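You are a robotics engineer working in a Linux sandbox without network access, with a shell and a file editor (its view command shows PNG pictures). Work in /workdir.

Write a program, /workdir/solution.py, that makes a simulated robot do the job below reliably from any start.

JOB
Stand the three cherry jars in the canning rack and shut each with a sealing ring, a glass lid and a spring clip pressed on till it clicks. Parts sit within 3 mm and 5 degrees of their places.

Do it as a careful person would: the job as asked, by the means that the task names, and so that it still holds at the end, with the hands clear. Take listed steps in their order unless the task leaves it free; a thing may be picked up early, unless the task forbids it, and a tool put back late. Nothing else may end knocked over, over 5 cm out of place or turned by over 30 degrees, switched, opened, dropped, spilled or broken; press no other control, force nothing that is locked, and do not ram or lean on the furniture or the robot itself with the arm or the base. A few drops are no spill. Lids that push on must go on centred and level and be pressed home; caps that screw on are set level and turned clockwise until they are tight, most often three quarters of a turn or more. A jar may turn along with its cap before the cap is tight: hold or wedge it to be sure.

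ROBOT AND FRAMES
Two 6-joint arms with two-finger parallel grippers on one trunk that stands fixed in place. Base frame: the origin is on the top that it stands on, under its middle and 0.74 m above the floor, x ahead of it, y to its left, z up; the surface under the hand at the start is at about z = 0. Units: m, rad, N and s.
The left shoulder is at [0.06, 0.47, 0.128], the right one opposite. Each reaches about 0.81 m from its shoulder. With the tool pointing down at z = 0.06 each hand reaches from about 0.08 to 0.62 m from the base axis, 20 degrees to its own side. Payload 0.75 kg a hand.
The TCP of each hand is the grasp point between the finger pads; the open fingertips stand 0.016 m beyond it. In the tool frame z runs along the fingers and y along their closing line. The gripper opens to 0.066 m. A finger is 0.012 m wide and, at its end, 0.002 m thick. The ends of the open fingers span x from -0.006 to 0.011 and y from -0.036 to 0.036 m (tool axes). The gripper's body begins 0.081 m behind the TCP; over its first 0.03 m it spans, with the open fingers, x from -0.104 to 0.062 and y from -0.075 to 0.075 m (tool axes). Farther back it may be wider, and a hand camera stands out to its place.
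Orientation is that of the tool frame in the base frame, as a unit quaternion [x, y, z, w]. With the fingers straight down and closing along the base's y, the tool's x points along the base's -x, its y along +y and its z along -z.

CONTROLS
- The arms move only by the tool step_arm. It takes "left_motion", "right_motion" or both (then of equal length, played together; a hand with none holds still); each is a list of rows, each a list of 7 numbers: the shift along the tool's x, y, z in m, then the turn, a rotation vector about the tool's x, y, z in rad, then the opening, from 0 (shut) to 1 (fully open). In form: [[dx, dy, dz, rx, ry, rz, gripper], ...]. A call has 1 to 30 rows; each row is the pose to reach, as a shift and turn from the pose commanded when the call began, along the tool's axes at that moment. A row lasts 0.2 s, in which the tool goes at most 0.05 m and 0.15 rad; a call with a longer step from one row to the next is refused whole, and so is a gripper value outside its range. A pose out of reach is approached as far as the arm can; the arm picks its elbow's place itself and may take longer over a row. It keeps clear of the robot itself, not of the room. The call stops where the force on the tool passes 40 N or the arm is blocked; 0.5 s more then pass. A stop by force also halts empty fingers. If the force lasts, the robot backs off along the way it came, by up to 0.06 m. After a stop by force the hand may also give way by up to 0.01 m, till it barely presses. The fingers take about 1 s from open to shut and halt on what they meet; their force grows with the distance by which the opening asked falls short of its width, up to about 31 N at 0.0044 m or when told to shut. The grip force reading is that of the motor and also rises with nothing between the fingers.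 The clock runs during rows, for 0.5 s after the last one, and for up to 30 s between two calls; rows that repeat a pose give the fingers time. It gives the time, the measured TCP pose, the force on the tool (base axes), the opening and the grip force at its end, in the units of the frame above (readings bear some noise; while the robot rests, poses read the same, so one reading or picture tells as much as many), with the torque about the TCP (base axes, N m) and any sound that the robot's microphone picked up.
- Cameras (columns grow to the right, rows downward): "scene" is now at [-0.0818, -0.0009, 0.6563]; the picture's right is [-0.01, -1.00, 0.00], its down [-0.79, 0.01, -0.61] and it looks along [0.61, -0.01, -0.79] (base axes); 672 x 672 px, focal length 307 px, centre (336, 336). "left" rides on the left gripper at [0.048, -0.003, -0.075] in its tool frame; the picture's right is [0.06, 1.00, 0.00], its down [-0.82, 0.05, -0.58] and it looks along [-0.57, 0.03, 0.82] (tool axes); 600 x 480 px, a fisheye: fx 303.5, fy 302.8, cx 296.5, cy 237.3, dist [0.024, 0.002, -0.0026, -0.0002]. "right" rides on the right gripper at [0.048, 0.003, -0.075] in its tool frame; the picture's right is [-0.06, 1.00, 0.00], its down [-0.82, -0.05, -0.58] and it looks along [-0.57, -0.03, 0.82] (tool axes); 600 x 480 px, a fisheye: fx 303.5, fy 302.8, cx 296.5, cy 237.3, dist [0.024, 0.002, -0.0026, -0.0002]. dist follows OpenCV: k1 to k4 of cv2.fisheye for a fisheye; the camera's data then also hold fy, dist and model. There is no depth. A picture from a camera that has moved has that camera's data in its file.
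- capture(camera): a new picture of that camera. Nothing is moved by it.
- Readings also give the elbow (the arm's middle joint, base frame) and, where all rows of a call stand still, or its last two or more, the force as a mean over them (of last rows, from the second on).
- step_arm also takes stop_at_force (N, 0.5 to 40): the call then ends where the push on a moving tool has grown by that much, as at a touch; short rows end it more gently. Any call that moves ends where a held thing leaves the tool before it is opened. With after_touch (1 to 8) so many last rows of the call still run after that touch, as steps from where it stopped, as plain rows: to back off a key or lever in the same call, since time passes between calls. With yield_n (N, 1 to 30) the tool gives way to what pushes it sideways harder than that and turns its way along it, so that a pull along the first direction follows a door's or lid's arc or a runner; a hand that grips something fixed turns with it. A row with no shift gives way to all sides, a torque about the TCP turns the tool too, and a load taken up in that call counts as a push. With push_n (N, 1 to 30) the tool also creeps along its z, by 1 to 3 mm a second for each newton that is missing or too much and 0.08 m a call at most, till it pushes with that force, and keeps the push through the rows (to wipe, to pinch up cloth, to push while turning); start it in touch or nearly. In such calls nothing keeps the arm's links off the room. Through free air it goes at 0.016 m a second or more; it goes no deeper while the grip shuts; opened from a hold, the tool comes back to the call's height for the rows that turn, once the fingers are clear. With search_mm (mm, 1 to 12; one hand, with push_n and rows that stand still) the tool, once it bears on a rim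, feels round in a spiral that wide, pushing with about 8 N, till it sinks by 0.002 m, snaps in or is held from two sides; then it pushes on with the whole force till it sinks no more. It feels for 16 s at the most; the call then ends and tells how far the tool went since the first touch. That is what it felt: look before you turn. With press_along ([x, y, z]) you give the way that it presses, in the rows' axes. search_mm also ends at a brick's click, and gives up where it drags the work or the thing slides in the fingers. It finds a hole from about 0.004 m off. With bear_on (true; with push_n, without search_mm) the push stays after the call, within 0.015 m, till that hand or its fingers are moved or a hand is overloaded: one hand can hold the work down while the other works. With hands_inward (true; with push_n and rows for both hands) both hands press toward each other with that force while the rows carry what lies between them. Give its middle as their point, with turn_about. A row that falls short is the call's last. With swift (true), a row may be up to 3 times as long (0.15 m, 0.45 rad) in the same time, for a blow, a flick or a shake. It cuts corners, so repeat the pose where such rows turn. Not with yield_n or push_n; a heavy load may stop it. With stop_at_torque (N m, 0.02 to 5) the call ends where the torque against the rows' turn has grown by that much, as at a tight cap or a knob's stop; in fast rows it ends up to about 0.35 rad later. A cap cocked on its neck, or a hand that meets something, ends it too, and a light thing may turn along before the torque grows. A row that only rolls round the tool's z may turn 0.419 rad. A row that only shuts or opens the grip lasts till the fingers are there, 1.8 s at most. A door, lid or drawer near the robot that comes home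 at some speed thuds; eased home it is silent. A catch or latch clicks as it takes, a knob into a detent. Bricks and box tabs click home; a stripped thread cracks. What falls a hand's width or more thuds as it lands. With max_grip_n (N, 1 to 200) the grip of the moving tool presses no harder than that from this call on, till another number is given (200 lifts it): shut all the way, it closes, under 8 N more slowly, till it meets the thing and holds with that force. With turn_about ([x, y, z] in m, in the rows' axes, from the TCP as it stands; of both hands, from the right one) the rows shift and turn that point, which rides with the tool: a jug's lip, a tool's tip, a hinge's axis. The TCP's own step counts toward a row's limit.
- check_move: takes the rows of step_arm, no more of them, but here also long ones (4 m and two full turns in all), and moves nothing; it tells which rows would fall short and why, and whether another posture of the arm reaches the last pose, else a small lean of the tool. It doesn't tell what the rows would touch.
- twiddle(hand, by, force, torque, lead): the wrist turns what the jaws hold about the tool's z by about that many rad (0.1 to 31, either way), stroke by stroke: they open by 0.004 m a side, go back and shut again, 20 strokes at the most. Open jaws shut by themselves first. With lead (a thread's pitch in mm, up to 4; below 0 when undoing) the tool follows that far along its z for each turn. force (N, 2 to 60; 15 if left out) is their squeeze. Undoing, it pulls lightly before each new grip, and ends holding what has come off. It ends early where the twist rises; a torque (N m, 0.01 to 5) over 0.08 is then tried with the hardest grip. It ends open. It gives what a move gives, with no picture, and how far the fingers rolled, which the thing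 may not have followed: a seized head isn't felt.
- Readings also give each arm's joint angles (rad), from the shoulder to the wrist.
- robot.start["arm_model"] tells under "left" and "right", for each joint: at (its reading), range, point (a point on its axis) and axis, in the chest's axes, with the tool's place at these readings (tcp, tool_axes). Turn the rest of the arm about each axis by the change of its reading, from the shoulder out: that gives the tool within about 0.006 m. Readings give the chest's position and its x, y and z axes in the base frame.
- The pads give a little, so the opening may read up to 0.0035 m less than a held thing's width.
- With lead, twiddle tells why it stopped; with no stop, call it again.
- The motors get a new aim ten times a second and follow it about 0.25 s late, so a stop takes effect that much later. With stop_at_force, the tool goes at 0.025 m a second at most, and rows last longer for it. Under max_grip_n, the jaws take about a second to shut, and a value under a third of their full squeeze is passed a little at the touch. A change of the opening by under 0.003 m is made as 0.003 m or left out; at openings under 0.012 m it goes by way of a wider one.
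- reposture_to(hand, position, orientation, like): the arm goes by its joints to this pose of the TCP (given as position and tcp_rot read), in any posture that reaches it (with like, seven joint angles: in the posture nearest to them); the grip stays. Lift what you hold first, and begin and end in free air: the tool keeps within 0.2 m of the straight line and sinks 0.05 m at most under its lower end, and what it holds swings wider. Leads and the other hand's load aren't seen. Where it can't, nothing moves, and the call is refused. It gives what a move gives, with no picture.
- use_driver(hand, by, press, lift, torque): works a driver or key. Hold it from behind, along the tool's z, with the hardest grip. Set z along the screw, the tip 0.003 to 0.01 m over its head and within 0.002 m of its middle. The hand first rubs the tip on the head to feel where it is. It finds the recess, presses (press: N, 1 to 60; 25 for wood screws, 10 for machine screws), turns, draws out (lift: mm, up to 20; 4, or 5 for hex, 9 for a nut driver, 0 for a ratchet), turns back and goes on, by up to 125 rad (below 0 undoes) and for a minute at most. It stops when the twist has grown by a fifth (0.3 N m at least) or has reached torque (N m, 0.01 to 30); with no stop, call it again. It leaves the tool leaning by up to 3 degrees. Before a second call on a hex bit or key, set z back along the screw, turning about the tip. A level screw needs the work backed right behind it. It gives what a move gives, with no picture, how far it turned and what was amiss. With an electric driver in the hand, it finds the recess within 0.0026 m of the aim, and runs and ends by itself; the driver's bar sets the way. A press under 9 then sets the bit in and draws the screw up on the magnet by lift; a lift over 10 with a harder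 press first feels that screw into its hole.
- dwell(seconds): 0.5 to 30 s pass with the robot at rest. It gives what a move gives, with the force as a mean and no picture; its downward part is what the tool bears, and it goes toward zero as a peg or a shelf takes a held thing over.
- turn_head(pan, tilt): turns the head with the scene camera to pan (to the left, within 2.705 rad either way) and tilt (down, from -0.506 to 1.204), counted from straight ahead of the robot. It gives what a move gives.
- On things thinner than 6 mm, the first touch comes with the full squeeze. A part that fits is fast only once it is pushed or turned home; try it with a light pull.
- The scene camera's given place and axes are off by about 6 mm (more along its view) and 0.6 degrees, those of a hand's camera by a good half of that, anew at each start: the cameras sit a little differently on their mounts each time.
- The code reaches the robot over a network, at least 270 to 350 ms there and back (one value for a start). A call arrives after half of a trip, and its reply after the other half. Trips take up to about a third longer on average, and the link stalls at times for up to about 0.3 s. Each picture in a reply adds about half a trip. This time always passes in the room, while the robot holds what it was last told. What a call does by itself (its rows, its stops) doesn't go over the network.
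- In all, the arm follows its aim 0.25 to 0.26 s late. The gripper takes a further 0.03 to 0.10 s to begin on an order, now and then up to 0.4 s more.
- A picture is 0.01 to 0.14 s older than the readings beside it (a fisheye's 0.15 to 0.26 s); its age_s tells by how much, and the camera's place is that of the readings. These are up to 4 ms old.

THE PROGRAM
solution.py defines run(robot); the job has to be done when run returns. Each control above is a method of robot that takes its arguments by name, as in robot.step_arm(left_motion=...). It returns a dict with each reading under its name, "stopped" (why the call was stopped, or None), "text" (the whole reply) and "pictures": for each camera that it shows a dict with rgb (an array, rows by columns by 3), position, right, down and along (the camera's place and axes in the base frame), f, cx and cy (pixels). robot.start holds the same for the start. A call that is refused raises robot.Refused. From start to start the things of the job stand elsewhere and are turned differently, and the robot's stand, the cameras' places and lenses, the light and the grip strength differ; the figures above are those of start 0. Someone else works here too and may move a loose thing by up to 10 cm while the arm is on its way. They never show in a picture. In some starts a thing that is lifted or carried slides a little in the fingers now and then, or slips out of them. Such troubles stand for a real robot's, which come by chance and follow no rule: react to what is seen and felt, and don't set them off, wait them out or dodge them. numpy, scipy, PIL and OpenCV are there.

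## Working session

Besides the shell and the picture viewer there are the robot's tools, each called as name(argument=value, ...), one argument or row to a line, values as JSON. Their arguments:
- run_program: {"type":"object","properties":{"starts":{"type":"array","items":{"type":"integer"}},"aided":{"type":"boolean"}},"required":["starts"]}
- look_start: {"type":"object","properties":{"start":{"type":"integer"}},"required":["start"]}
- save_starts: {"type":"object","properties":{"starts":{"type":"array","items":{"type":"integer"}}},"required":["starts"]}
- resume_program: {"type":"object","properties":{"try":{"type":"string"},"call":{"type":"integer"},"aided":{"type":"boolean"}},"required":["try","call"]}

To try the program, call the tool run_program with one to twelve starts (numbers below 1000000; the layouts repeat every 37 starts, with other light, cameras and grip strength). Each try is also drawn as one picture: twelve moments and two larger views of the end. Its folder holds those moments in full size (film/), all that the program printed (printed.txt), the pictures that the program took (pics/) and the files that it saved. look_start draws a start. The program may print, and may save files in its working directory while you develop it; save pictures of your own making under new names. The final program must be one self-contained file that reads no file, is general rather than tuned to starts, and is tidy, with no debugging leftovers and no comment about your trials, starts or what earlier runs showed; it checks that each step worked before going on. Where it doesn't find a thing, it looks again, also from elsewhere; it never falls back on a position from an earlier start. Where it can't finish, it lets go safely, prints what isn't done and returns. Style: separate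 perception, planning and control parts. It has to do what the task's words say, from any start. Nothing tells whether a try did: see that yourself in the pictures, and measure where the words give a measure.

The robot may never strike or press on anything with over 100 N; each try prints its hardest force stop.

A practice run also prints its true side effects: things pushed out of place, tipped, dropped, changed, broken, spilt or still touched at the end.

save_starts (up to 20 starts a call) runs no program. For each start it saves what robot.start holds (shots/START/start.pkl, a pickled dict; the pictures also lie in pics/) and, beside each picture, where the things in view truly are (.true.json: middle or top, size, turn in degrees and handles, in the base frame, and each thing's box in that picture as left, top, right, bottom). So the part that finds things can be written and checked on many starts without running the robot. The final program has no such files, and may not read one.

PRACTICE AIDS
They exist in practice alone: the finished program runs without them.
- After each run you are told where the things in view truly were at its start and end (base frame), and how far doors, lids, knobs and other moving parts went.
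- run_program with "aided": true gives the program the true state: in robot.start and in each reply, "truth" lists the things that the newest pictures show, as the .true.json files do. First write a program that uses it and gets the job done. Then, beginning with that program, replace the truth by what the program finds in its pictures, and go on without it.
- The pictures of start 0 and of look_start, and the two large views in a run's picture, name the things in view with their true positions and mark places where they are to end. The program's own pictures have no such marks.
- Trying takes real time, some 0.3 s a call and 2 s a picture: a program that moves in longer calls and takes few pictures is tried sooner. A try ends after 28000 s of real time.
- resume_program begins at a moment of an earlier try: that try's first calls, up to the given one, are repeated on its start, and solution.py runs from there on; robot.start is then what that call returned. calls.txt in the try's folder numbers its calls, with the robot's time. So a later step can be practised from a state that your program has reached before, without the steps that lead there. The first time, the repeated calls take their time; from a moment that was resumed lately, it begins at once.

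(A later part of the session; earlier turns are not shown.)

```bash
cd /workdir && cat dev/src/40_finding* dev/src/50_planning*
```

```text
# Things are found by their colours and by the directions of their edges.

def tints(rgb):
    """Red against green, blue against green, and green, all as logarithms."""
    red, green, blue = np.moveaxis(np.log(rgb + 8), -1, 0)
    return red - green, blue - green, green


def ramp(value, none, full):
    return np.clip((value - none) / (full - none), 0, 1)


def colour(red=(-9, 9), blue=(-9, 9), green=(0, 9)):
    """A test of how well colours lie within these ranges of tint."""
    def test(rgb):
        return np.prod([ramp(tint, low - soft, low + soft) * ramp(tint, high + soft, high - soft)
                        for tint, (low, high), soft in zip(tints(rgb), (red, blue, green), (0.04, 0.04, 0.2))], 0)
    return test


def levelled(cosine, sine):
    """A field of doubled angles whose length is near one on clear lines and near zero elsewhere."""
    strength = np.hypot(cosine, sine)
    floor = 8 * np.median(strength[strength > 0]) + 1e-9 if strength.any() else 1.0
    return np.dstack([cosine, sine]) / (cv2.dilate(strength, np.ones((3, 3), np.uint8)) + floor)[..., None]


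def edges(rgb):
    smooth = np.atleast_3d(cv2.GaussianBlur(rgb, (0, 0), 0.8))
    dy, dx = np.gradient(smooth, axis=(0, 1))
    return levelled((dx * dx - dy * dy).sum(2), 2 * (dx * dy).sum(2))


def orange_edges(rgb):
    return edges(rgb[..., 0] - rgb[..., 1])


def bright_lines(rgb):
    dy, dx = np.gradient(cv2.GaussianBlur(np.sqrt(rgb @ np.float32([0.2, 0.1, 0.7])), (0, 0), 0.8))
    (dxy, dxx), dyy = np.gradient(dx), np.gradient(dy, axis=0)
    cosine, sine = (dyy - dxx) / 2, -dxy
    bend = np.hypot(cosine, sine)
    crest = np.maximum(bend - (dxx + dyy) / 2 - 0.3 * np.hypot(dx, dy), 0) ** 2 / (bend + 1e-9)
    return levelled(cosine * crest, sine * crest)


def agreement(field, across):
    """How well a field says that there is a line square to these unit vectors."""
    x, y = across[..., 0], across[..., 1]
    return field[..., 0] * (x * x - y * y) + field[..., 1] * 2 * x * y


def circle(radius, height, facing=0, centre=(0.0, 0.0, 0.0), count=36):
    """Marks on an edge, each a point, a direction and the side from which alone it shows."""
    out = spokes(count)
    return np.stack([centre + radius * out + height * Z, np.cross(Z, out), facing * out], 1)


def polyline(corners, spacing, facing=(0.0, 0.0, 0.0)):
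    marks = []
    for start, end in zip(np.array(corners), np.array(corners[1:])):
        count = max(1, round(norm(end - start) / spacing))
        marks += [(start + (k + 0.5) / count * (end - start), unit(end - start), facing) for k in range(count)]
    return np.array(marks)


def rectangle(half, height, spacing, centre=(0.0, 0.0, 0.0)):
    signs = [(1, 1, 1), (-1, 1, 1), (-1, -1, 1), (1, -1, 1), (1, 1, 1)]
    return polyline(np.multiply(signs, (*half, height)) + centre, spacing)


def rounds(height, *radii):
    return np.concatenate([circle(radius, height, count=18)[:, 0] for radius in radii])


def frames(half, height, *margins):
    return np.concatenate([rectangle(np.add(half, margin), height, 0.02)[:, 0] for margin in margins])


@dataclass
class Look:
    """What a thing looks like, how it usually rests, and how far it may be from resting so."""
    lines: callable
    marks: np.ndarray
    paint: callable = None
    inside: np.ndarray = None
    outside: np.ndarray = None
    rest: np.ndarray = None
    yaws: np.ndarray = (0.0,)
    rise: float = 0.0
    tilt: float = 0.0
    least: float = 0.2


def board_look(half, more_marks, yaws):
    return Look(edges, np.concatenate([rectangle(half, BOARD_TOP, 0.012)] + more_marks),
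                colour(red=(0.1, 0.6), blue=(-9, -0.12)),
                frames(half, BOARD_TOP, -0.01, -0.03), frames(half, BOARD_TOP, 0.012, 0.025),
                pose(), rad(np.arange(0, yaws, 5)))


RED = colour(red=(0.42, 9), blue=(-0.24, 9))
ORANGE = colour(red=(0.55, 9), blue=(-9, -0.22))
TAB = [(RING_OUTER, TAB_HALF, 0.002), (TAB_END, TAB_HALF, 0.002),
       (TAB_END, -TAB_HALF, 0.002), (RING_OUTER, -TAB_HALF, 0.002)]
LEAFLET_FACE = np.array([(0, 1, 0), (0, -1, 0), (1, -1, 1), (1, 1, 1), (0, 1, 0)]) * (
    LEAFLET_DEPTH, LEAFLET_HALF, LEAFLET_HEIGHT)
LOOKS = {
    "rack": Look(edges, np.concatenate([circle(RACK_RADIUS, PLATE_TOP, -1, count=60)]
                                       + [circle(0.031, CUP_TOP - PLATE_TOP, 0, cup) for cup in CUPS]),
                 colour(red=(-0.07, 0.13), blue=(-0.14, 0.06), green=(4.0, 9)),
                 rounds(PLATE_TOP, 0.03, 0.09, 0.105), rounds(PLATE_TOP, 0.13, 0.14),
                 pose(), rad(np.arange(0, 120, 5))),
    "ring board": board_look(RING_BOARD, [circle(0.022, PEG_SEAT + 0.002, 0, peg, 12) for peg in PEGS], 360),
    "clip board": board_look(CLIP_BOARD, [rectangle(BLOCK_HALF, BLOCK_TOP, 0.012, k * BLOCK_PITCH * X)
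                                          for k in (-1, 0, 1)], 180),
    "pot": Look(edges, np.r_[circle(POT_RADIUS, POT_HEIGHT, count=72), circle(POT_RADIUS, 0.003, 1, count=72)],
                colour(red=(-9, -0.06), blue=(0.02, 9)), rounds(0.0, 0.06, 0.11), None, pose()),
    "leaflet": Look(edges, polyline(LEAFLET_FACE, 0.015), colour(red=(-0.04, 0.15), green=(4.6, 9)),
                    polyline(LEAFLET_FACE[:2] + (0.015, 0, 0.02), 0.015)[:, 0],
                    polyline(LEAFLET_FACE[[3, 0, 1, 2]] * (0.6, 1.25, 0) - 0.02 * X, 0.015)[:, 0], pose(), rad(np.arange(-45, 46, 3))),
    "jar": Look(edges, np.r_[circle(0.0203, JAR_HEIGHT), circle(0.0274, 0.0647), circle(0.0278, JAR_FLANGE)],
                RED, np.r_[rounds(0.066, 0.014), rounds(0.04, 0.012), rounds(0.015, 0.012)], rounds(0.066, 0.04), pose()),
    "ring": Look(orange_edges, np.r_[circle(RING_OUTER, 0.0, 1), circle(RING_OUTER, RING_HEIGHT, -1),
                                     circle(RING_INNER, RING_HEIGHT, 1), circle(RING_INNER, 0.001, -1),
                                     polyline(TAB, 0.0015)],
                 ORANGE, np.r_[rounds(0.002, 0.026), [(0.034, y, 0.002) for y in (-0.002, 0, 0, 0.002)]],
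                 rounds(0.002, 0.017), pose(0.012 * Z), rad(np.arange(0, 360, 20)), 0.012, 0.12),
    "lid": Look(edges, np.r_[circle(0.0277, 0.0175), circle(0.022, 0.0185), circle(0.0278, 0.0085, 1)],
                colour(red=(-9, 0.1), green=(3.7, 9)), rounds(0.018, 0.025), None,
                pose(0.004 * Z), (0.0,), 0.006, 0.25),
    "clip": Look(bright_lines, np.concatenate([polyline(CLIP_LINE + side * CLIP_HALF * Y, 0.0025, side * Y)
                                               for side in (-1, 1)]),
                 rest=pose(0.012 * Z, turn(0, np.pi / 2)), yaws=rad(np.arange(0, 360, 10)), rise=0.006, tilt=0.25),
    "upright clip": Look(edges, np.concatenate(
        [polyline(CLIP_LINE + side * CLIP_HALF * Y, 0.0025) for side in (-1, 1)]
        + [polyline([(x, -CLIP_HALF, z), (x, CLIP_HALF, z)], 0.0025)
           for x, z in ((-0.03, 0.0012), (-0.008, 0.014), (0.008, 0.014), (0.03, 0.0012))]),
        rest=pose(0.027 * Z), yaws=rad(np.arange(0, 180, 10)), rise=0.003, tilt=0.1),
}


def look_of(thing):
    return LOOKS["upright clip" if thing.kind == "clip" and thing.frame[2, 2] > 0.7 else thing.kind]


def middle(thing):
    """The middle of what shows of a thing."""
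    return apply(thing.frame, look_of(thing).marks[:, 0].mean(0))


def field_of(view, lines):
    if lines not in view.fields:
        view.fields[lines] = lines(view.rgb) * view.clear[..., None]
    return view.fields[lines]


def scan(look, rest, view, plan, count):
    """The places on a plan that most resemble a thing at rest, as (score, frame)."""
    marks = np.c_[apply(rest, look.marks[:, 0]), look.marks[:, 1] @ rest[:3, :3].T]
    marks = marks[(look.marks[:, 2] @ rest[2, :3] > -0.5) & (np.abs(marks[:, 5]) < 0.1)]
    patches = [(apply(rest, points), sign * 0.5 / len(points))
               for points, sign in ((look.inside, 1), (look.outside, -1)) if points is not None]
    points = np.concatenate([marks[:, :3]] + [patch for patch, _ in patches])
    shares = np.concatenate([np.zeros(len(marks))] + [np.full(len(patch), share) for patch, share in patches])
    tiers = ndimage.label(np.bincount(np.rint(points[:, 2] / 0.004).astype(int)))[0][
        np.rint(points[:, 2] / 0.004).astype(int)]
    size = int(np.hypot(*points[:, :2].T).max() / plan.step) + 2
    rows, columns = plan.xy.shape[:2]
    wider = Plan(plan.low - size * plan.step, plan.xy[-1, -1] + (size + 0.5) * plan.step, plan.step)
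    scores = np.zeros((len(look.yaws), rows, columns), np.float32)
    for tier in np.unique(tiers):
        chosen = tiers == tier
        pixels = view.project(wider.points(points[chosen, 2].mean()))
        rgb, clear = sample(view.rgb, pixels), sample(view.clear, pixels)
        layers = np.dstack([look.lines(rgb), look.paint(rgb) if look.paint else clear]).astype(np.float32)
        layers = cv2.GaussianBlur(layers * cv2.erode(clear, None)[..., None], (0, 0), 1.0)
        for score, yaw in zip(scores, look.yaws):
            doubled = 2 * (bearing(marks[:, 3:].T) + yaw + np.pi / 2)
            weights = np.c_[np.pad(1.5 * heading(doubled)[:, :2] / len(marks), ((0, len(points) - len(marks)), (0, 0))), shares]
            cells = np.rint(points @ turn(2, yaw).T / plan.step).astype(int)[chosen] + size
            kernel = np.zeros((2 * size + 1, 2 * size + 1, 3), np.float32)
            np.add.at(kernel, (cells[:, 1], cells[:, 0]), weights[chosen])
            for k in np.flatnonzero(kernel.any((0, 1))):
                score += cv2.filter2D(layers[..., k], -1, kernel[..., k])[size:-size, size:-size]
    found = []
    for x, y, score in plan.peaks(scores.max(0), 0.012, 0.05)[:count]:
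        column, row = np.rint((np.array([x, y]) - plan.low) / plan.step).astype(int)
        found.append((score, flat_pose(x, y, 0.0, look.yaws[scores[:, row, column].argmax()]) @ rest))
    return found


def shown_marks(look, frame, view):
    """Marks that face a view: points, pixels, unit vectors across them, and pixels per metre of shift."""
    points = apply(frame, look.marks[:, 0])
    along, facing = (look.marks[:, k] @ frame[:3, :3].T for k in (1, 2))
    towards = (facing * (view.eye - points)).sum(1)
    shown = towards >= min(0.0, np.median(towards))
    points, along = points[shown], along[shown]
    pixels = view.project(points + 1e-4 * np.r_[[0 * X], np.eye(3)][:, None])
    flow = (pixels[1:] - pixels[0]) / 1e-4
    across = unit(np.einsum("knp,nk->np", flow, along)[:, ::-1] * (1, -1))
    return points, pixels[0], across, np.einsum("knp,np->nk", flow, across)


def fit(look, seed, views, spread, reach, pivot):
    """Draw a thing's marks onto the lines that the views show within reach of them.

    It may shift along and turn about the axes of pivot, by about the six numbers of spread.
    """
    state, frame = np.zeros(6), seed
    for width in np.geomspace(reach, 0.0003, 12):
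        stiffness, pull = np.eye(6), -state
        for view in views:
            points, pixels, across, gains = shown_marks(look, frame, view)
            sigma = max(0.9, width * np.median(norm(gains, axis=1)))
            offsets = np.linspace(-2.2, 2.2, 2 * int(3 * sigma) + 3) * sigma
            field = sample(field_of(view, look.lines), pixels[:, None] + offsets[:, None] * across[:, None])
            votes = np.maximum(agreement(field, across[:, None]), 0) ** 3 * np.exp(-(offsets / sigma) ** 2 / 2)
            total = votes.sum(1) + 1e-9
            trust = total / (total + 0.15) * 30 / len(look.marks) / sigma ** 2
            slope = np.c_[gains @ pivot[:3, :3], np.cross(points - pivot[:3, 3], gains) @ pivot[:3, :3]] * spread
            stiffness = stiffness + (slope.T * trust) @ slope
            pull = pull + (slope.T * trust) @ (1.3 * votes @ offsets / total)
        state = state + np.linalg.solve(stiffness, pull)
        frame = pivot @ small_pose(state * spread) @ inv(pivot) @ seed
    return frame


def likeness(look, frame, view):
    """How well a view shows a thing at this place, and what share of it the view takes in."""
    _, pixels, across, _ = shown_marks(look, frame, view)
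    seen = sample(view.clear, pixels[None]).sum()
    field = sample(field_of(view, look.lines), pixels[:, None] + np.array([[-0.5], [0.5]]) * across[:, None])
    score = agreement(field, across[:, None]).max(1).sum() / (seen + 5)
    if look.paint:
        inside = view.project(apply(frame, look.inside))[None]
        clear = sample(view.clear, inside)
        score *= ramp((look.paint(sample(view.rgb, inside)) * clear).sum() / (clear.sum() + 0.1), 0.04, 0.3)
    return score, seen / len(pixels)


def rating(look, frame, views):
    scores, shares = np.transpose([likeness(look, frame, view) for view in views])
    return float(scores @ shares / (shares.sum() + 0.05))


def bare_stretches(ring, views):
    """For short stretches of a ring's near side, how plainly the views show it with no glass over it."""
    around, stretches = spokes(48), []
    for view in views:
        near = around[around @ unit((view.eye - ring.position) * (1, 1, 0)) > -0.1]
        pixels = view.project(ring.position + 0.0258 * near + RING_HEIGHT * Z)[None]
        bare = ORANGE(sample(view.rgb, pixels))[0]
        stretches += [bare[near @ way > 0.9].mean() for way in near[sample(view.clear, pixels)[0] > 0.5]]
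    return np.array(stretches or [1.0])


def best_views(views, point, count):
    """The views that show a point best."""
    def price(view):
        patch = view.project(point + 0.02 * spokes(8))[None]
        return norm(view.eye - point) ** 2 / (view.eye[2] - point[2]) / (sample(view.clear, patch).mean() + 1e-3)
    return [view for view in sorted(views, key=price)[:count] if 0 < price(view) < 2.5]


def place(thing, views, shift, tries=1, spread=None, pivot=None):
    """A thing put where it fits the views best, within about shift of where it is taken to be."""
    look, seed = look_of(thing), thing.frame
    if spread is None:
        spread = np.array([shift, shift, look.rise, look.tilt, look.tilt, 0.15 if len(look.yaws) > 1 else 0.0])
        pivot = pose(middle(thing))
    draws = np.random.default_rng(0).normal(size=(tries, 6)) * spread * (np.arange(tries) > 0)[:, None]
    options = [fit(look, pivot @ small_pose(draw) @ inv(pivot) @ seed, views, spread, 0.002 + shift / 4, pivot)
               for draw in draws]
    return max((Thing(thing.kind, frame, rating(look, frame, views)) for frame in options), key=by_score)


def by_score(thing):
    return thing.score


def place_held(thing, view, tool):
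    """A thing between the fingers, which can have slid along them or swung about their closing line."""
    return place(thing, [view], 0.002, 7, np.array([0.002, 0.0004, 0.002, 0.01, 0.06, 0.02]), tool @ pose(TIP))


def place_under_ring(jar, view):
    """A jar that shows past a ring held over it."""
    view = copy.copy(view)
    ring = cv2.dilate((ORANGE(view.rgb) > 0.5).astype(np.uint8), np.ones((7, 7), np.uint8))
    view.clear, view.fields = view.clear * (1 - ring), {}
    return place(jar, [view], 0.001, 3)


def find(kind, views, plans, count, apart=0.03):
    """Things of a kind that show in the views, each view being searched over its plan; best first."""
    look, seeds, found = LOOKS[kind], [], []
    rests = [shifted(look.rest, rise * Z) for rise in {-look.rise * 0.7, look.rise * 0.7}]
    hints = sorted((hint for view, plan in zip(views, plans) for rest in rests
                    for hint in scan(look, rest, view, plan, count + 2)), key=lambda hint: -hint[0])
    for _, seed in hints:
        if len(seeds) < 4 * count + 2 and all(norm((seed - other)[:2, 3]) > 0.008 for other in seeds):
            seeds.append(seed)
            good = best_views(views, seed[:3, 3], 3)
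            found += [place(Thing(kind, seed), good, plans[0].step * 2, 5 if look.tilt else 2)] if good else []
    things = []
    for thing in sorted(found, key=by_score, reverse=True):
        if all(norm(thing.position - other.position) > apart for other in things):
            things.append(thing)
    return things


# =====================================================================================
# Planning
# =====================================================================================

@dataclass
class Box:
    frame: np.ndarray
    half: tuple

    def distance(self, points):
        beyond = np.abs((points - self.frame[:3, 3]) @ self.frame[:3, :3]) - self.half
        return norm(np.maximum(beyond, 0), axis=-1) + np.minimum(beyond.max(-1), 0)


@dataclass
class Drum:
    """A cylinder about the z axis of a frame."""
    frame: np.ndarray
    radius: float
    bottom: float
    top: float

    def distance(self, points):
        local = (points - self.frame[:3, 3]) @ self.frame[:3, :3]
        out = np.hypot(local[..., 0], local[..., 1]) - self.radius
        up = np.maximum(local[..., 2] - self.top, self.bottom - local[..., 2])
        return np.hypot(np.maximum(out, 0), np.maximum(up, 0)) + np.minimum(np.maximum(out, up), 0)


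@dataclass
class Rod:
    start: np.ndarray
    end: np.ndarray
    radius: float

    def distance(self, points):
        along, offset = self.end - self.start, points - self.start
        share = np.clip((offset * along).sum(-1) / (along * along).sum(-1), 0, 1)
        return norm(offset - share[..., None] * along, axis=-1) - self.radius


def box_points(low, high, spacing):
    """Points over the surface of a box."""
    lines = [np.linspace(a, b, int(np.ceil((b - a) / spacing)) + 1) for a, b in zip(low, high)]
    grid = np.stack(np.meshgrid(*lines), -1).reshape(-1, 3)
    return grid[(np.isclose(grid, low) | np.isclose(grid, high)).any(1)]


def drum_points(radius, low, high):
    return np.concatenate([radius * spokes(12) + height * Z
                           for height in np.linspace(low, high, int((high - low) / 0.03) + 2)])


FINGER_TIP = 0.016
TIP = np.array([0.003, 0.0, FINGER_TIP])
FULL_OPENING = 0.066
# Cross-sections of a finger: place along the tool's z, least and greatest x, thickness.
FINGER_SECTIONS = np.array([[-0.081, -0.02, 0.02, 0.03], [-0.052, -0.028, 0.029, 0.032],
                            [-0.04, -0.023, 0.023, 0.029], [-0.02, -0.014, 0.018, 0.02],
                            [0.0, -0.008, 0.013, 0.0095], [FINGER_TIP, -0.003, 0.009, 0.003]])
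HAND_BODY = np.concatenate([box_points((-0.022, -0.078, -0.098), (0.022, 0.078, -0.075), 0.025),
                            box_points((-0.118, -0.024, -0.135), (-0.04, 0.024, -0.096), 0.025),
                            box_points((0.042, -0.012, -0.092), (0.062, 0.012, -0.072), 0.02),
                            drum_points(0.04, -0.19, -0.1)])


def finger_points(width):
    points = []
    for z in (FINGER_TIP, 0.008, 0.0, -0.012, -0.026, -0.04, -0.052, -0.066):
        low, high, thick = (np.interp(z, FINGER_SECTIONS[:, 0], FINGER_SECTIONS[:, k]) for k in (1, 2, 3))
        points += [(x, sign * (width / 2 + y), z)
                   for x in (low, high) for y in (0.0, thick) for sign in (-1, 1)]
    return np.array(points)


def hand_points(width, load=None):
    """Points over the hand and its load, and the room that each is to be given."""
    points = np.concatenate([HAND_BODY, finger_points(width)])
    room = np.interp(points[:, 2], (-0.07, FINGER_TIP), (0.007, 0.0))
    if load is None:
        return points, room
    return np.r_[points, load], np.r_[room, np.zeros(len(load))]


def robot_fixtures(shoulders):
    """The head's pole and the feet of the arms."""
    shapes = [Drum(pose(), 0.055, 0.0, 0.12), Rod(0.1 * Z, np.array([-0.09, 0.0, 0.6]), 0.03)]
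    for shoulder in shoulders:
        foot = pose(shoulder * (1, 1, 0))
        shapes += [Drum(foot, 0.105, 0.0, 0.02), Drum(foot, 0.07, 0.0, 0.16),
                   Box(foot @ pose((-0.12, 0.0, 0.04)), (0.09, 0.06, 0.04))]
    return shapes


def arm_shapes(model, q):
    """An arm as an obstacle for the other."""
    (elbow, wrist, _), tool = model.nominal.chain(q), model.tool(q)
    return [Rod(model.nominal.shoulder, elbow, 0.07), Rod(elbow, wrist, 0.06),
            Rod(wrist, tool[:3, 3], 0.05), Box(tool @ pose((-0.02, 0, -0.08)), (0.1, 0.09, 0.065))]


class Planner:
    """Collision checks and paths for one arm with its fingers and load as they are.

    upright is a direction in the tool frame that paths are to keep pointing upwards.
    """

    JOINT_MARGIN = 0.12
    LEAST_ELBOW, LEAST_WRIST = 0.5, 0.25
    MOST_FOREARM_ROLL = 1.75
    LINK_RADIUS = 0.045
    GUARD_RADIUS = 0.122  # the robot itself keeps its hands this far from their feet
    STEPS = np.array([0.03, 0.03, 0.04, 0.08, 0.08, 0.12])

    def __init__(self, model, obstacles, width=FULL_OPENING, load=None, upright=None):
        self.model, self.obstacles, self.upright = model, obstacles, upright
        self.points, self.room = hand_points(width, load)
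        self.bare = len(self.points) - (0 if load is None else len(load))
        foot = model.nominal.shoulder * (1, 1, 0)
        self.guard = Rod(foot, foot + 0.04 * Z, self.GUARD_RADIUS)
        self.low = model.nominal.low + self.JOINT_MARGIN
        self.high = model.nominal.high - self.JOINT_MARGIN
        self.low[[2, 3, 4]] = self.LEAST_ELBOW, -self.MOST_FOREARM_ROLL, self.LEAST_WRIST
        self.high[3] = self.MOST_FOREARM_ROLL

    def allowed(self, q, slack=0.0):
        return np.all((q >= self.low - slack) & (q <= self.high + slack), -1)

    def clearance(self, path):
        """The least gap to anything, for each set of joint angles."""
        path = np.atleast_2d(path)
        elbow, wrist, read = self.model.nominal.chain(path)
        tools = self.model.tool(path)
        hand, as_read = (self.points @ frames[:, :3, :3].transpose(0, 2, 1) + frames[:, None, :3, 3]
                         for frames in (tools, read))
        shares = np.linspace(0, 1.05, 8)[:, None]
        forearm = elbow[:, None] + shares * (wrist - elbow)[:, None]
        upper_arm = Rod(self.model.nominal.shoulder, elbow[:, None], self.LINK_RADIUS)
        gaps = (np.minimum(hand[..., 2] + 0.002, upper_arm.distance(hand)) - self.room).min(1)
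        gaps = np.minimum(gaps, self.guard.distance(as_read[:, :self.bare]).min(1))
        middle = tools[:, :3, 3] - 0.06 * tools[:, :3, 2]
        for shape in self.obstacles:
            gaps = np.minimum(gaps, shape.distance(forearm).min(1) - self.LINK_RADIUS)
            near = shape.distance(middle) < gaps + 0.16
            if near.any():
                gaps[near] = np.minimum(gaps[near], (shape.distance(hand[near]) - self.room).min(1))
        return gaps

    def _levelled(self, path):
        """The same places of the wrist with the hand turned so that its load stands upright."""
        if self.upright is None:
            return path
        tools = self.model.tool(path)
        up = tools[:, :3, :3] @ self.upright
        righting = unit(np.cross(up, Z)) * np.arccos(np.clip(up[:, 2:], -1, 1))
        axes = Rotation.from_rotvec(righting).as_matrix() @ tools[:, :3, :3]
        return self.model.joints(
            pose(tools[:, :3, 3] + Kinematics.HAND * (axes[:, :, 2] - tools[:, :3, 2]), axes))

    def _between(self, first, second):
        count = int(np.nan_to_num(np.abs(second - first) / self.STEPS).max()) + 2
        return self._levelled(np.linspace(first, second, count))

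    def _free(self, first, second, room):
        path = self._between(first, second)
        return (self.allowed(path[1:-1], self.JOINT_MARGIN).all() and np.abs(np.diff(path, axis=0)).max() < 0.3
                and (self.clearance(path) > room(path)).all())

    def route(self, start, goal, margin=0.025):
        """Joint angles along a free path, which keeps less than the margin only near its ends."""
        ends, gaps = self.model.tool(np.array([start, goal]))[:, :3, 3], self.clearance([start, goal])
        self.low, self.high = np.minimum(self.low, start), np.maximum(self.high, start)
        for growth in (0.3, 0.1, 0.0):
            def room(path):
                away = norm(self.model.tool(path)[:, None, :3, 3] - ends, axis=2)
                return np.minimum(margin, (gaps - 0.002 + growth * np.maximum(away - 0.03, 0)).min(1))

            for corners in self._ways(start, goal, room):
                if all(self._free(a, b, room) for a, b in zip(corners, corners[1:])):
                    self._straighten(corners, room)
                    return np.concatenate([[start]] + [self._between(a, b)[1:] for a, b in zip(corners, corners[1:])])
        raise Trouble("there is no free way for the arm")

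    def _ways(self, start, goal, room):
        """Corners of paths to try: straight, over the top, then by way of random postures."""
        yield [start, goal]
        for lift in (0.07, 0.14, 0.22, 0.32, 0.45):
            yield [start, *self._levelled(np.array([start, goal]) + (0, -lift, 0, 0, lift / 2, 0)), goal]
        random, reached = np.random.default_rng(0), ([], [])
        for attempt in range(300):
            end, spread = (start, goal)[attempt % 2], min(1.0, 0.1 + attempt / 100)
            stray = random.normal(size=6) * (0.5, 0.4, 0.4, 0.4, 0.4, 0.6) - (0, 0.5, 0.1, 0, -0.3, 0)
            via = end + random.uniform() ** 2 * (start + goal - 2 * end) + spread * stray
            via = self._levelled(np.clip(via, self.low, self.high)[None])[0]
            if not self.allowed(via) or self.clearance(via) <= room(via[None]):
                continue
            ahead, behind = (next((way for way in [[first]] + ways[-4:] if self._free(way[-1], via, room)), None)
                             for first, ways in zip((start, goal), reached))
            if ahead and behind:
                yield ahead + [via] + behind[::-1]
            for way, ways in zip((ahead, behind), reached):
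                ways += [way + [via]] if way else []

    def _straighten(self, corners, room):
        for _, k in itertools.product(range(3), range(1, len(corners) - 1)):
            corner = self._levelled((corners[k - 1] + 6 * corners[k] + corners[k + 1])[None] / 8)[0]
            if self._free(corners[k - 1], corner, room) and self._free(corner, corners[k + 1], room):
                corners[k] = corner

    def best(self, tools, near, margin, costs=0.0):
        """Joint angles for the cheapest of some tool poses that is in reach and clear, or None."""
        q = self.model.joints(np.array(tools))
        prices = np.where(self.allowed(q), travel(near, q) + strain(q) + costs, np.inf)
        return next((q[k] for k in np.argsort(prices)[:np.isfinite(prices).sum()]
                     if self.clearance(q[k])[0] > margin), None)

    def landing(self, tools, rise, costs=0.0):
        """Of tool poses that are entered from rise away, the cheapest: (cost, index)."""
        tools = np.array(tools)
        q, above = self.model.joints(tools), self.model.joints(pose(rise) @ tools)
        fits = self.allowed(q) & self.allowed(above) & (np.abs(above - q).max(1) < 0.7)
        leans = np.arccos(np.clip(-tools[:, 2, 2], -1, 1))
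        prices = np.where(fits, strain(q) + 0.3 * leans ** 2 + costs, np.inf)
        best = (np.inf, None)
        for k in np.argsort(prices):
            if prices[k] >= best[0]:
                break
            gap = self.clearance(np.linspace(q[k], above[k], 4)).min()
            if gap > 0.0:
                best = min(best, (prices[k] + 60 * max(0.0, 0.005 - gap), k))
        return best


def strain(q):
    """A price for postures that are stretched, twisted or near the straight wrist."""
    return (0.6 * np.maximum(0, 1.1 - q[..., 2]) + 0.05 * q[..., 3] ** 2
            + 0.5 * np.maximum(0, 0.6 - q[..., 4]) + 0.2 * np.maximum(0, np.abs(q[..., 5]) - 2.4))


def travel(first, second):
    """A rough price of moving between two sets of joint angles."""
    return np.abs(second - first) @ (0.3, 0.3, 0.2, 0.15, 0.1, 0.1)


SIGHT = unit(np.array([-0.25, 0.0, 1.0]))


def viewing_pose(model, target, distance, azimuth, slant, roll):
    """A tool pose that shows target clear of the fingers, seen slanted towards azimuth."""
    level = turn(1, -np.arctan2(SIGHT[0], SIGHT[2]))
    axes = tool_axes(azimuth, slant) @ turn(2, roll) @ level
    return pose(target - axes @ (model.mount[:3, 3] + distance * SIGHT), axes)


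def plan_view(planner, q, target, distance, seen_from=(), slant=0.35, along=0 * X):
    """Joint angles for a clear look at target: about that slanted, along a line, and unlike earlier looks."""
    options = []
    for tilt, azimuth in itertools.product((0.1, 0.35, 0.6, 0.85, 1.05), np.arange(12) * np.pi / 6):
        back = np.cos(tilt) * Z - np.sin(tilt) * heading(azimuth)
        sight = target + np.linspace(0.035, distance, 20)[:, None] * back
        hidden = sum(shape.distance(sight).min() < 0.012 for shape in planner.obstacles)
        alike = sum(max(0.0, 0.75 - angle_between(back, eye - target)) for eye in seen_from)
        cost = abs(tilt - slant) + 2.0 * hidden + 3.0 * alike - 2.0 * abs(back @ along)
        options += [(viewing_pose(planner.model, target, distance, azimuth, tilt, roll), cost)
                    for roll in np.arange(8) * np.pi / 4]
    tools, costs = zip(*options)
    return planner.best(tools, q, 0.025, np.array(costs))


def rack_viewpoints(planner, centre, count):
    """Joint angles for varied looks at the rack."""
    outward = bearing(centre - planner.model.nominal.shoulder)
    draws = np.random.default_rng(0).uniform((0.19, outward - 1.8, 0.0, -np.pi), (0.34, outward + 1.8, 0.85, np.pi), (600, 4))
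    q = planner.model.joints(np.array([viewing_pose(planner.model, centre, *draw) for draw in draws]))
    q = q[planner.allowed(q)]
    return list(q[planner.clearance(q) > 0.045][:count])


def pinch_pose(point, azimuth, lean):
    """The tool pose with the middle of the fingertips at point and a level closing line."""
    axes = tool_axes(azimuth, lean)
    return pose(point - axes @ TIP, axes)
```

```bash
cd /workdir && cat dev/src/55_handling* dev/src/60_control*
```

```text
HULLS = {"jar": drum_points(JAR_RADIUS, 0.0, JAR_HEIGHT),
         "ring": np.r_[drum_points(RING_OUTER, 0.0, RING_HEIGHT), [TAB_END * X]],
         "lid": np.r_[drum_points(LID_RADIUS, LID_PLUG, LID_HEIGHT), 0.017 * spokes(12)],
         "clip": np.r_[CLIP_LINE - CLIP_HALF * Y, CLIP_LINE + CLIP_HALF * Y]}
SYMMETRY = {"jar": 24, "ring": 1, "lid": 24, "clip": 2}


def about_z(count):
    return np.array([flat_pose(0, 0, 0, angle) for angle in np.arange(count) * 2 * np.pi / count])


def thing_shapes(thing):
    frame = thing.frame
    if thing.kind == "jar":
        return [Drum(frame, JAR_RADIUS, 0.0, JAR_FLANGE), Drum(frame, 0.0224, 0.0, JAR_HEIGHT)]
    if thing.kind == "lid":
        return [Drum(frame, LID_RADIUS, 0.0, LID_HEIGHT)]
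    if thing.kind == "ring":
        return [Drum(frame, RING_OUTER, 0.0, RING_HEIGHT),
                Box(frame @ pose((0.033, 0.0, 0.0015)), (0.005, TAB_HALF, 0.0015))]
    return [Box(frame @ pose((x, 0.0, z)), (width, CLIP_HALF, height)) for x, z, width, height in (
        (0.0, 0.007, 0.012, 0.007), (0.0, 0.0, 0.03, 0.002), (0.031, -0.013, 0.003, 0.014), (-0.031, -0.013, 0.003, 0.014))]


def furniture_shapes(name, frame):
    if name == "rack":
        return ([Drum(frame, RACK_RADIUS, 0.0, PLATE_TOP)]
                + [Drum(frame @ pose(cup), CUP_RADIUS, 0.0, CUP_TOP - PLATE_TOP) for cup in CUPS]
                + [Box(frame @ flat_pose(*HANDLE_OUT * heading(angle), angle), (0.005, HANDLE_HALF, HANDLE_TOP))
                   for angle in HANDLES])
    if name == "ring board":
        return [Box(frame, (*RING_BOARD, BOARD_TOP))] + [
            Drum(frame @ pose(peg), radius, 0.0, top) for peg in PEGS for radius, top in ((0.028, 0.019), (0.021, 0.022))]
    if name == "clip board":
        return [Box(frame, (*CLIP_BOARD, BOARD_TOP))] + [
            Box(frame @ pose(k * BLOCK_PITCH * X), (*BLOCK_HALF, BLOCK_TOP)) for k in (-1, 0, 1)]
    if name == "pot":
        return [Drum(frame, POT_RADIUS, 0.0, POT_HEIGHT), Box(frame @ pose(0.135 * Z), (0.05, POT_HANDLES, 0.025))]
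    slope, length = np.arctan2(LEAFLET_HEIGHT, LEAFLET_DEPTH), np.hypot(LEAFLET_HEIGHT, LEAFLET_DEPTH)
    return [Box(frame @ pose(rotation=turn(1, -slope)) @ pose((length / 2, 0.0, -0.05)), (length / 2, LEAFLET_HALF, 0.055))]


class World:
    """What is known of the table: furniture, loose things, and the parts that stand in the rack."""

    def __init__(self):
        self.furniture = {}
        self.loose = []
        self.stacks = [{} for _ in CUPS]

    @property
    def rack(self):
        return self.furniture["rack"]

    def part(self, kind, cup):
        return Thing(kind, self.rack @ self.stacks[cup][kind])

    def seat(self, kind, cup):
        """Where a part belongs: over the foot of the jar that stands in that cup."""
        foot = CUPS[cup].copy()
        if kind != "jar":
            foot[:2] = apply(self.stacks[cup]["jar"], JAR_FLANGE * Z)[:2]
        return self.rack @ pose(foot + SEATS[kind] * Z)

    def cup_under(self, thing):
        """The cup whose jar a thing lies on, or None."""
        return next((cup for cup, stack in enumerate(self.stacks)
                     if "jar" in stack and norm(thing.position - self.seat("ring", cup)[:3, 3]) < 0.025), None)

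    def shapes(self, without=None):
        things = self.loose + [self.part(kind, cup) for cup, stack in enumerate(self.stacks) for kind in stack]
        return ([shape for item in self.furniture.items() for shape in furniture_shapes(*item)]
                + [shape for thing in things if thing is not without for shape in thing_shapes(thing)])


@dataclass(eq=False)
class Grasp:
    """A way to hold a thing: the tool in the thing's frame, and what the fingers do.

    opening is set before, width is read while holding; use tells what the hold is good for.
    """
    tool: np.ndarray
    opening: float
    width: float
    force: float
    cost: float = 0.0
    use: str = "any"


def ring_grasp(lean, depth):
    """By the tab, the fingers' lowest corner that deep under the ring and their edge clear of it."""
    if lean >= 0:
        corner = RING_OUTER + (RING_HEIGHT + depth) * np.tan(lean + rad(14))
        tip = (corner + 0.006 * np.cos(lean), 0.0, 0.006 * np.sin(lean) - depth)
    else:
        tip = (RING_OUTER + 0.001 + 0.006 * np.cos(lean), 0.0, -depth)
    return Grasp(pinch_pose(tip, 0.0, lean), 0.022, 0.0092, 18, 0.3 * abs(lean) + 0.5 * (depth < 0))


def clip_grasps():
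    """By the hump, to stand the clip on a lid; or by a flat part of its strip, to shift it."""
    grasps = [Grasp(pinch_pose((0.0, -0.001, 0.009), rad(90), rad(lean)), 0.036, 0.022, 10, cost, "seat")
              for lean, cost in ((-45, 0.0), (-50, 0.05), (-41, 0.05))]
    for lean, cost in ((0, 0.0), (-20, 0.2)):
        grasps.append(Grasp(pinch_pose((0.0, 0.0, 0.007), rad(90), rad(lean)), 0.036, 0.022, 10, cost, "upright"))
    lying = pose(rotation=turn(0, -np.pi / 2))
    spots = [(x, 0.011, rad(90), 0.0) for x in (-0.0294, 0.0294)] + [(x, -0.0006, 0.0, 0.4) for x in (-0.02, 0.02)]
    for (x, y, along, cost), roll, lean in itertools.product(spots, (0, np.pi), rad([0, 17, -17, 32, -32])):
        tool = lying @ pinch_pose((x, y, -0.002), along + roll, lean)
        grasps.append(Grasp(tool, 0.013, 0.003, 200, cost + 0.4 * abs(lean), "shift"))
    return grasps


LEANS = rad([0, 12, -12, 22, -22, 31, -31, 39, -39, 46])
GRASPS = {"jar": [Grasp(pinch_pose(0.055 * Z, 0.0, lean), FULL_OPENING, 0.054, 200) for lean in LEANS],
          "ring": ([ring_grasp(lean, 0.0015) for lean in LEANS]
                   + [ring_grasp(lean, -0.0005) for lean in LEANS if lean >= 0]),
          "lid": [Grasp(pinch_pose(0.011 * Z, 0.0, lean), FULL_OPENING, 0.0547, 18) for lean in LEANS],
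          "clip": clip_grasps()}
# How far above its place a thing, or above a thing the hand, is clear of it.
HEADROOM = {"jar": 0.04, "ring": 0.025, "lid": 0.025, "clip": 0.04}
STAGING_COST = 0.7


@dataclass
class Move:
    """Picking a thing up and putting it down with one arm."""
    cost: float = np.inf
    side: str = None
    grasp: Grasp = None
    source: np.ndarray = None
    goal: np.ndarray = None
    final: bool = False


class Handling:
    """Chooses arm and grasp, and a spot to set a thing down on where one move will not do."""

    def __init__(self, models, obstacles, kind):
        self.models, self.obstacles, self.kind = models, obstacles, kind
        self.planners = {(side, opening): Planner(model, obstacles, opening) for side, model in models.items()
                         for opening in {grasp.opening for grasp in GRASPS[kind]}}
        self.ways = list(itertools.product(models, GRASPS[kind]))

    def landings(self, ways, frames, up=Z, costs=0.0, failed=()):
        """For each way (side, grasp) that works at one of these poses of the thing: (cost, pose)."""
        found = {}
        for side, grasp in ways:
            tools = frames @ grasp.tool
            alike = sum(np.maximum(0, 0.6 - norm(to_rotvec(axes.T @ tools[:, :3, :3]), axis=1)) for axes in failed)
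            cost, k = self.planners[side, grasp.opening].landing(tools, HEADROOM[self.kind] * up, costs + alike)
            if k is not None:
                found[side, grasp] = (cost + grasp.cost / 2, frames[k])
        return found

    def picks(self, thing, ways=None):
        lying = abs(thing.frame[2, 2]) < 0.7
        flat = lying and thing.up[2] > np.cos(rad(4))
        uses = {"any", "shift" if lying else "upright"} | ({"seat"} if flat or not lying else set())
        return self.landings([way for way in (self.ways if ways is None else ways) if way[1].use in uses],
                             thing.frame @ about_z(SYMMETRY[self.kind]), thing.up, failed=thing.failed)

    def seatings(self, goals, costs=0.0):
        return self.landings([way for way in self.ways if way[1].use != "shift"], goals, Z, costs)

    def spots(self, count):
        """Free places on the table, roomy ones and those between the arms first."""
        points = Plan((0.1, -0.36), (0.47, 0.45), 0.02).points(0.0).reshape(-1, 3)
        room = np.min([shape.distance(points) for shape in self.obstacles], 0)
        merit = np.minimum(room, 0.09) - 0.12 * np.abs(points[:, 1])
        chosen = []
        for point in points[np.argsort(-merit)][room[np.argsort(-merit)] > 0.046]:
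            if len(chosen) < count and all(norm(point - other) > 0.055 for other in chosen):
                chosen.append(point)
        return chosen

    def stages(self):
        """Poses in which the thing can be set down on the way."""
        if self.kind == "clip":
            lying = pose((0.0, -0.006, CLIP_HALF), turn(0, np.pi / 2))
            return [pose(spot) @ spin @ lying for spot in self.spots(14) for spin in about_z(18)]
        return [pose(spot) @ spin for spot in self.spots(6) for spin in about_z(12 if self.kind == "ring" else 1)]

    def plan(self, thing, seatings):
        """The first move of the cheapest way of bringing a thing to its seat."""
        picks = self.picks(thing)
        best = cheapest(picks, seatings)
        best.final = True
        least = min((cost for cost, _ in picks.values()), default=np.inf) + STAGING_COST
        if least + min((cost for cost, _ in seatings.values()), default=np.inf) >= best.cost:
            return best
        onward = [(cheapest(self.picks(Thing(self.kind, stage), list(seatings)), seatings).cost, stage)
                  for stage in self.stages()]
        for cost, stage in sorted(onward, key=lambda option: option[0]):
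            if least + cost >= best.cost:
                break
            first = cheapest(picks, self.landings(picks, stage @ about_z(SYMMETRY[self.kind])))
            first.cost += STAGING_COST + cost
            best = min(best, first, key=lambda move: move.cost)
        return best


def cheapest(picks, landings):
    moves = [Move(picks[way][0] + landings[way][0], *way, picks[way][1], landings[way][1])
             for way in picks if way in landings]
    return min(moves, key=lambda move: move.cost, default=Move())


def tab_clash(tab, span):
    """A price for the angle between a ring's tab and a clip's span, which keeps the legs off the tab."""
    apart = np.abs(wrap(tab - span, np.pi))
    return np.where(apart < rad(40), np.inf, 0.1 * (np.pi / 2 - apart))


def plan_seatings(models, world, fixtures, kind, cup, without=None):
    """How the arms can bring a part of this kind down on its seat."""
    goals, costs = world.seat(kind, cup) @ about_z(24), 0.0
    yaws = bearing(goals[:, :3, 0].T)
    if kind == "clip":
        costs = tab_clash(bearing(world.part("ring", cup).frame[:, 0]), yaws)
    if kind == "ring":
        lids = [Drum(world.seat("lid", k), LID_RADIUS, 0.0, LID_HEIGHT) for k, stack in enumerate(world.stacks) if stack]
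        later = Handling(models, world.shapes(without) + fixtures + lids, "clip")
        ways = [way for way in later.ways if way[1].use == "seat"]
        clips = [min((cost + 0.3 * (side == "right") for (side, _), (cost, _) in later.landings(ways, goal[None]).items()),
                     default=9.0) for goal in world.seat("clip", cup) @ about_z(24)]
        costs = np.min(tab_clash(yaws[:, None], yaws) + clips, 1) - min(clips)
    return Handling(models, world.shapes(without) + fixtures, kind).seatings(goals, costs)


def centred(hold, grasp):
    """A thing's pose in the tool frame once the closing fingers have drawn it to their middle."""
    nominal = inv(grasp.tool)
    return shifted(nominal, (apply(hold, apply(grasp.tool, TIP)) - TIP) * (1, 0, 1))


def plan_press(models, obstacles, clip):
    """The arm and its tool pose for pressing on the middle of a clip's hump with shut fingers."""
    top = apply(clip.frame, 0.014 * Z)
    tools = np.array([pinch_pose(top + 0.006 * np.sin(abs(lean)) * Z + 0.005 * np.sign(lean) * heading(azimuth), azimuth, lean)
                      for lean in rad([0, 12, -12, 22, -22, 31, -31]) for azimuth in np.arange(24) * np.pi / 12])
    options = [(*Planner(model, obstacles, 0.0).landing(pose(0.006 * Z) @ tools, 0.03 * Z), side) for side, model in models.items()]
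    _, k, side = min(options, key=lambda option: option[0])
    if k is None:
        raise Trouble("no hand can press on the clip")
    return side, tools[k]


# =====================================================================================
# Control
# =====================================================================================

class Arm:
    """Drives one arm, allowing for the sag and the friction of its soft joints."""

    STIFFNESS = np.array([140.0, 270.0, 240.0, 56.0, 108.0, 10.4])
    SAG = np.array([0.0, 0.0026, 0.002, 0.015, 0.012, 0.0])
    FRICTION = np.array([0.002, 0.006, 0.005, 0.0035, 0.0035, 0.0035])
    LOAD_FRICTION = np.array([0.0, 0.0011, 0.0004, 0.0, 0.002, 0.0])
    LEAST_MOVE = np.array([0.003, 0.002, 0.002, 0.001, 0.001, 0.002])
    ROW_SHIFT, ROW_TURN, MOST_ROWS = 0.048, 0.145, 30

    def __init__(self, robot, side):
        self.robot, self.side = robot, side
        self.model = ArmModel(robot.start, side)
        self.nominal = self.model.nominal
        self.opening = FULL_OPENING
        self.load, self.payload = None, 0.0
        self.heard = []
        self._read(robot.start)
        self.aim, self.aim_known = None, False

    @property
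    def tool(self):
        return self.model.tool(self.q)

    @property
    def holding(self):
        return abs(self.width - self.load.grasp.width) < min(0.004, 0.6 * self.load.grasp.width)

    def take(self, load):
        self.load, self.payload = load, JAR_MASS if load and load.thing.kind == "jar" else 0.0

    def _read(self, reply):
        """Take the joint angles that best agree with all the readings."""
        nominal, side = self.nominal, self.side
        coarse = np.array(reply[side + "_joint angles"])[nominal.JOINTS] * nominal.sign
        axes = Rotation.from_quat(reply[side + "_tcp_rot"]).as_matrix()

        def misfit(q):
            elbow, _, tool = nominal.chain(q)
            twist = tool[:3, :3].T @ axes
            return np.r_[(tool[:3, 3] - reply[side + "_position"]) / 1e-4,
                         (twist - twist.T)[[2, 0, 1], [1, 2, 0]] / 1.4e-3,
                         (elbow - reply[side + "_elbow"]) / 3e-4, (q - coarse) / 6e-4]

        value, slope = slopes(misfit, coarse, np.full(6, 1e-5))
        self.q = coarse - np.linalg.lstsq(slope, value, rcond=None)[0]
        self.width = reply[side + "_gripper_width"]
        self.reply = reply
        self.heard += [reply["heard"]] if reply.get("heard") else []

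    def _balanced(self, q):
        """The joint command that just bears the weight of arm and payload at q."""
        own = self.nominal.gravity(q)
        return q - self.SAG * own - (self.nominal.gravity(q, self.payload) - own) / self.STIFFNESS

    def _friction(self, q):
        return self.FRICTION + self.LOAD_FRICTION * np.abs(self.nominal.gravity(q, self.payload))

    def _commands(self, path):
        """Joint commands that lead through a path, each joint pulled on by its friction."""
        going, last, commands = np.zeros(6), self.q, []
        idle = np.abs(np.subtract(path, self.q)).max(0) < self.LEAST_MOVE
        for q in path:
            going, last = np.clip(going + (q - last) / self.LEAST_MOVE, -1, 1), q
            commands.append(np.where(idle, self._balanced(self.q), self._balanced(q) + going * self._friction(q)))
        return np.array(commands)

    def take_over(self):
        """Give the arm a known aim where it stands."""
        command = self._balanced(self.q)
        self.aim = self.nominal.forward(command)
        try:
            self._read(self.robot.reposture_to(
                hand=self.side, position=self.aim[:3, 3].tolist(),
                orientation=Rotation.from_matrix(self.aim[:3, :3]).as_quat().tolist(),
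                like=np.insert(command * self.nominal.sign, 2, 0.0).tolist()))
            self.aim_known = True
        except self.robot.Refused:
            self.aim_known = False

    def _send(self, aims, **options):
        """Play aims of the tool as rows, with rows between them where they lie far apart."""
        rows, last = [], self.aim
        for aim in aims:
            count = int(max(norm(aim[:3, 3] - last[:3, 3]) / self.ROW_SHIFT,
                            norm(to_rotvec(inv(last) @ aim)) / self.ROW_TURN)) + 1
            rows += [blend(last, aim, (k + 1) / count) for k in range(count)]
            last = aim
        for first in range(0, len(rows), self.MOST_ROWS):
            chunk = rows[first:first + self.MOST_ROWS]
            steps = inv(self.aim) @ np.array(chunk)
            motion = np.c_[steps[:, :3, 3], to_rotvec(steps), np.full(len(chunk), self.opening / FULL_OPENING)]
            reply = self.robot.step_arm(**{self.side + "_motion": motion.tolist()}, **options)
            self._read(reply)
            self.aim = chunk[-1]
            why = reply["stopped"] or next((reply[key] for key in reply if "out of reach" in key), None)
            if why:
                self.take_over()
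                raise Trouble(f"the {self.side} arm was stopped: {why}")

    def play(self, path, bias=0.0):
        """Go through joint angles, one set a row."""
        self._send(self.nominal.forward(self._commands(path) + bias))

    def timed(self, corners, pace):
        """Rows along a path in joint space that start and end gently; pace is in metres a row."""
        dense = np.concatenate([corners[:1]] + [
            np.linspace(a, b, int(np.abs(b - a).max() / 0.04) + 2)[1:] for a, b in zip(corners, corners[1:])])
        tools = self.nominal.forward(dense)
        lengths = np.maximum(norm(np.diff(tools[:, :3, 3], axis=0), axis=1),
                             norm(to_rotvec(inv(tools[:-1]) @ tools[1:]), axis=1) / 3.2)
        along = np.r_[0, np.cumsum(lengths + 1e-9)]
        count = max(2, int(np.ceil(along[-1] / pace)) + 1)
        speeds = np.minimum(1, np.minimum(np.arange(count) + 0.7, count - np.arange(count) - 0.3) / 1.7)
        marks = along[-1] * np.cumsum(speeds) / speeds.sum()
        return np.transpose([np.interp(marks, along, joint) for joint in dense.T])

    def travel(self, corners, pace=0.04):
        """Follow a path through free air."""
        if not self.aim_known:
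            self.take_over()
        self.play(self.timed(np.asarray(corners), pace))
        if norm(self.tool[:3, 3] - self.model.tool(corners[-1])[:3, 3]) > 0.02:
            self.take_over()
            raise Trouble(f"the {self.side} arm fell short of its goal")

    def straight(self, start, goal, pace):
        """Joint angles, one set a row, along a straight line between two tool poses."""
        length = max(norm(goal[:3, 3] - start[:3, 3]), norm(to_rotvec(inv(start) @ goal)) / 3.2)
        count = max(1, int(np.ceil(length / pace - 1e-6)))
        path = self.model.joints(np.array([blend(start, goal, (k + 1) / count) for k in range(count)]))
        if not np.all((path > self.nominal.low) & (path < self.nominal.high)):
            raise Trouble(f"a pose is out of the {self.side} arm's reach")
        return list(path)

    def shift(self, step, pace=0.006):
        """Move the tool along a straight line without turning it."""
        path = self.straight(self.tool, shifted(self.tool, step), pace)
        self.play(path + path[-1:] * 2)

    def miss(self, goal, point):
        """How far a point of the hand is from where it would be with the tool at goal."""
        return apply(self.tool, point) - apply(goal, point)

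    def _turns(self, point, step, first):
        """Turns of the joints from first on that move a point of the hand by step and turn the hand least.

        A step of two numbers leaves the point's height free.
        """
        levers = self.nominal.levers(self.q, apply(self.nominal.forward(self.q), point))[first:, :len(step)]
        slope = np.r_[levers.T, 0.03 * self.nominal.axes(self.q)[1][first:].T]
        return np.r_[np.zeros(first), np.linalg.lstsq(slope, np.r_[step, 0, 0, 0], rcond=None)[0]]

    def settle(self, goal, point, within=0.001):
        """Come down on to a pose in free air, again and again till a point of the hand is there."""
        q, above, bias = self.model.joints(goal), shifted(goal, 0.012 * Z), np.zeros(6)
        for _ in range(3):
            self.play(self.straight(self.tool, above, 0.012) + self.straight(above, goal, 0.004) + [q] * 2, bias)
            if norm(self.miss(goal, point) * (1, 1, 0.6)) < 0.003 and norm(to_rotvec(inv(goal) @ self.tool)) < 0.025:
                break
            bias += 0.7 * np.clip(q - self.q, -0.02, 0.02) * (0, 1, 1, 0, 1, 0)
        return self.trim(goal, point, within)

    def trim(self, goal, point, within):
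        """Take out a small level miss with the wrist alone, which backs off to come in at an even pace."""
        rising = self.nominal.levers(self.q, apply(self.nominal.forward(self.q), point))[:, 2]
        back = np.where(rising > 0, 1, -1) * (0, 0, 0, 1, 1, 0)
        bias = -back * self._friction(self.q)
        for attempt in range(8):
            miss = self.miss(goal, point)
            if norm(miss[:2]) < within * (1 + attempt / 12):
                break
            q = self.q + self._turns(point, -miss[:2], 3)
            self._send(self.nominal.forward(self._balanced(q) + [0.016 * back, 0.006 * back, bias, bias]))
            bias = bias + (q - self.q) * np.abs(back) * max(0.3, 0.7 / (attempt + 1))
        return self.miss(goal, point)

    def lower(self, goal, point, within=0.001, up=Z):
        """Bring a point of the hand down to where it is with the tool at goal; returns the height left.

        The last millimetres are left to elbow and wrist, as the shoulder moves in jerks.
        """
        left = self.miss(goal, point) @ up
        for _ in range(3):
            if left < within:
                break
            if left > 0.006:
                self.shift(-self.miss(goal, point), 0.004)
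            else:
                self.play(self.q + np.outer((0.35, 0.7, 1, 1, 1), self._turns(point, -self.miss(goal, point), 2)))
            before, left = left, self.miss(goal, point) @ up
            if left > before - 0.0005:
                break
        return left

    def rest(self):
        """Aim at where the arm stands, so that no joint is left straining against its friction."""
        self._send([self.nominal.forward(self._balanced(self.q))] * 2)

    def grip(self, width, force=200):
        """Set the opening and wait for the fingers."""
        self.opening = float(np.clip(width, 0.0, FULL_OPENING))
        self._send([self.aim] * 3, max_grip_n=force)

    def press(self, force):
        """Push down with the fingertips on what they touch."""
        levers = self.nominal.levers(self.q, apply(self.nominal.forward(self.q), TIP))
        self._send([self.nominal.forward(self._balanced(self.q) - force * levers[:, 2] / self.STIFFNESS)] * 4)

    def look(self):
        """A picture of the hand's camera with the arm at rest."""
        self.rest()
        view = View(self.robot.capture(camera=self.side)["pictures"][self.side], self.model.camera(self.q))
        view.tool = self.tool
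        fingers = np.r_[finger_points(self.width), [(-0.06, y, -0.06) for y in (-0.08, 0.08)]]
        for side in (-1, 1):
            view.hide(apply(view.tool, fingers[fingers[:, 1] * side >= 0]))
        view.clear[view.clear.shape[0] * 5 // 6:] = 0.0
        return view
```

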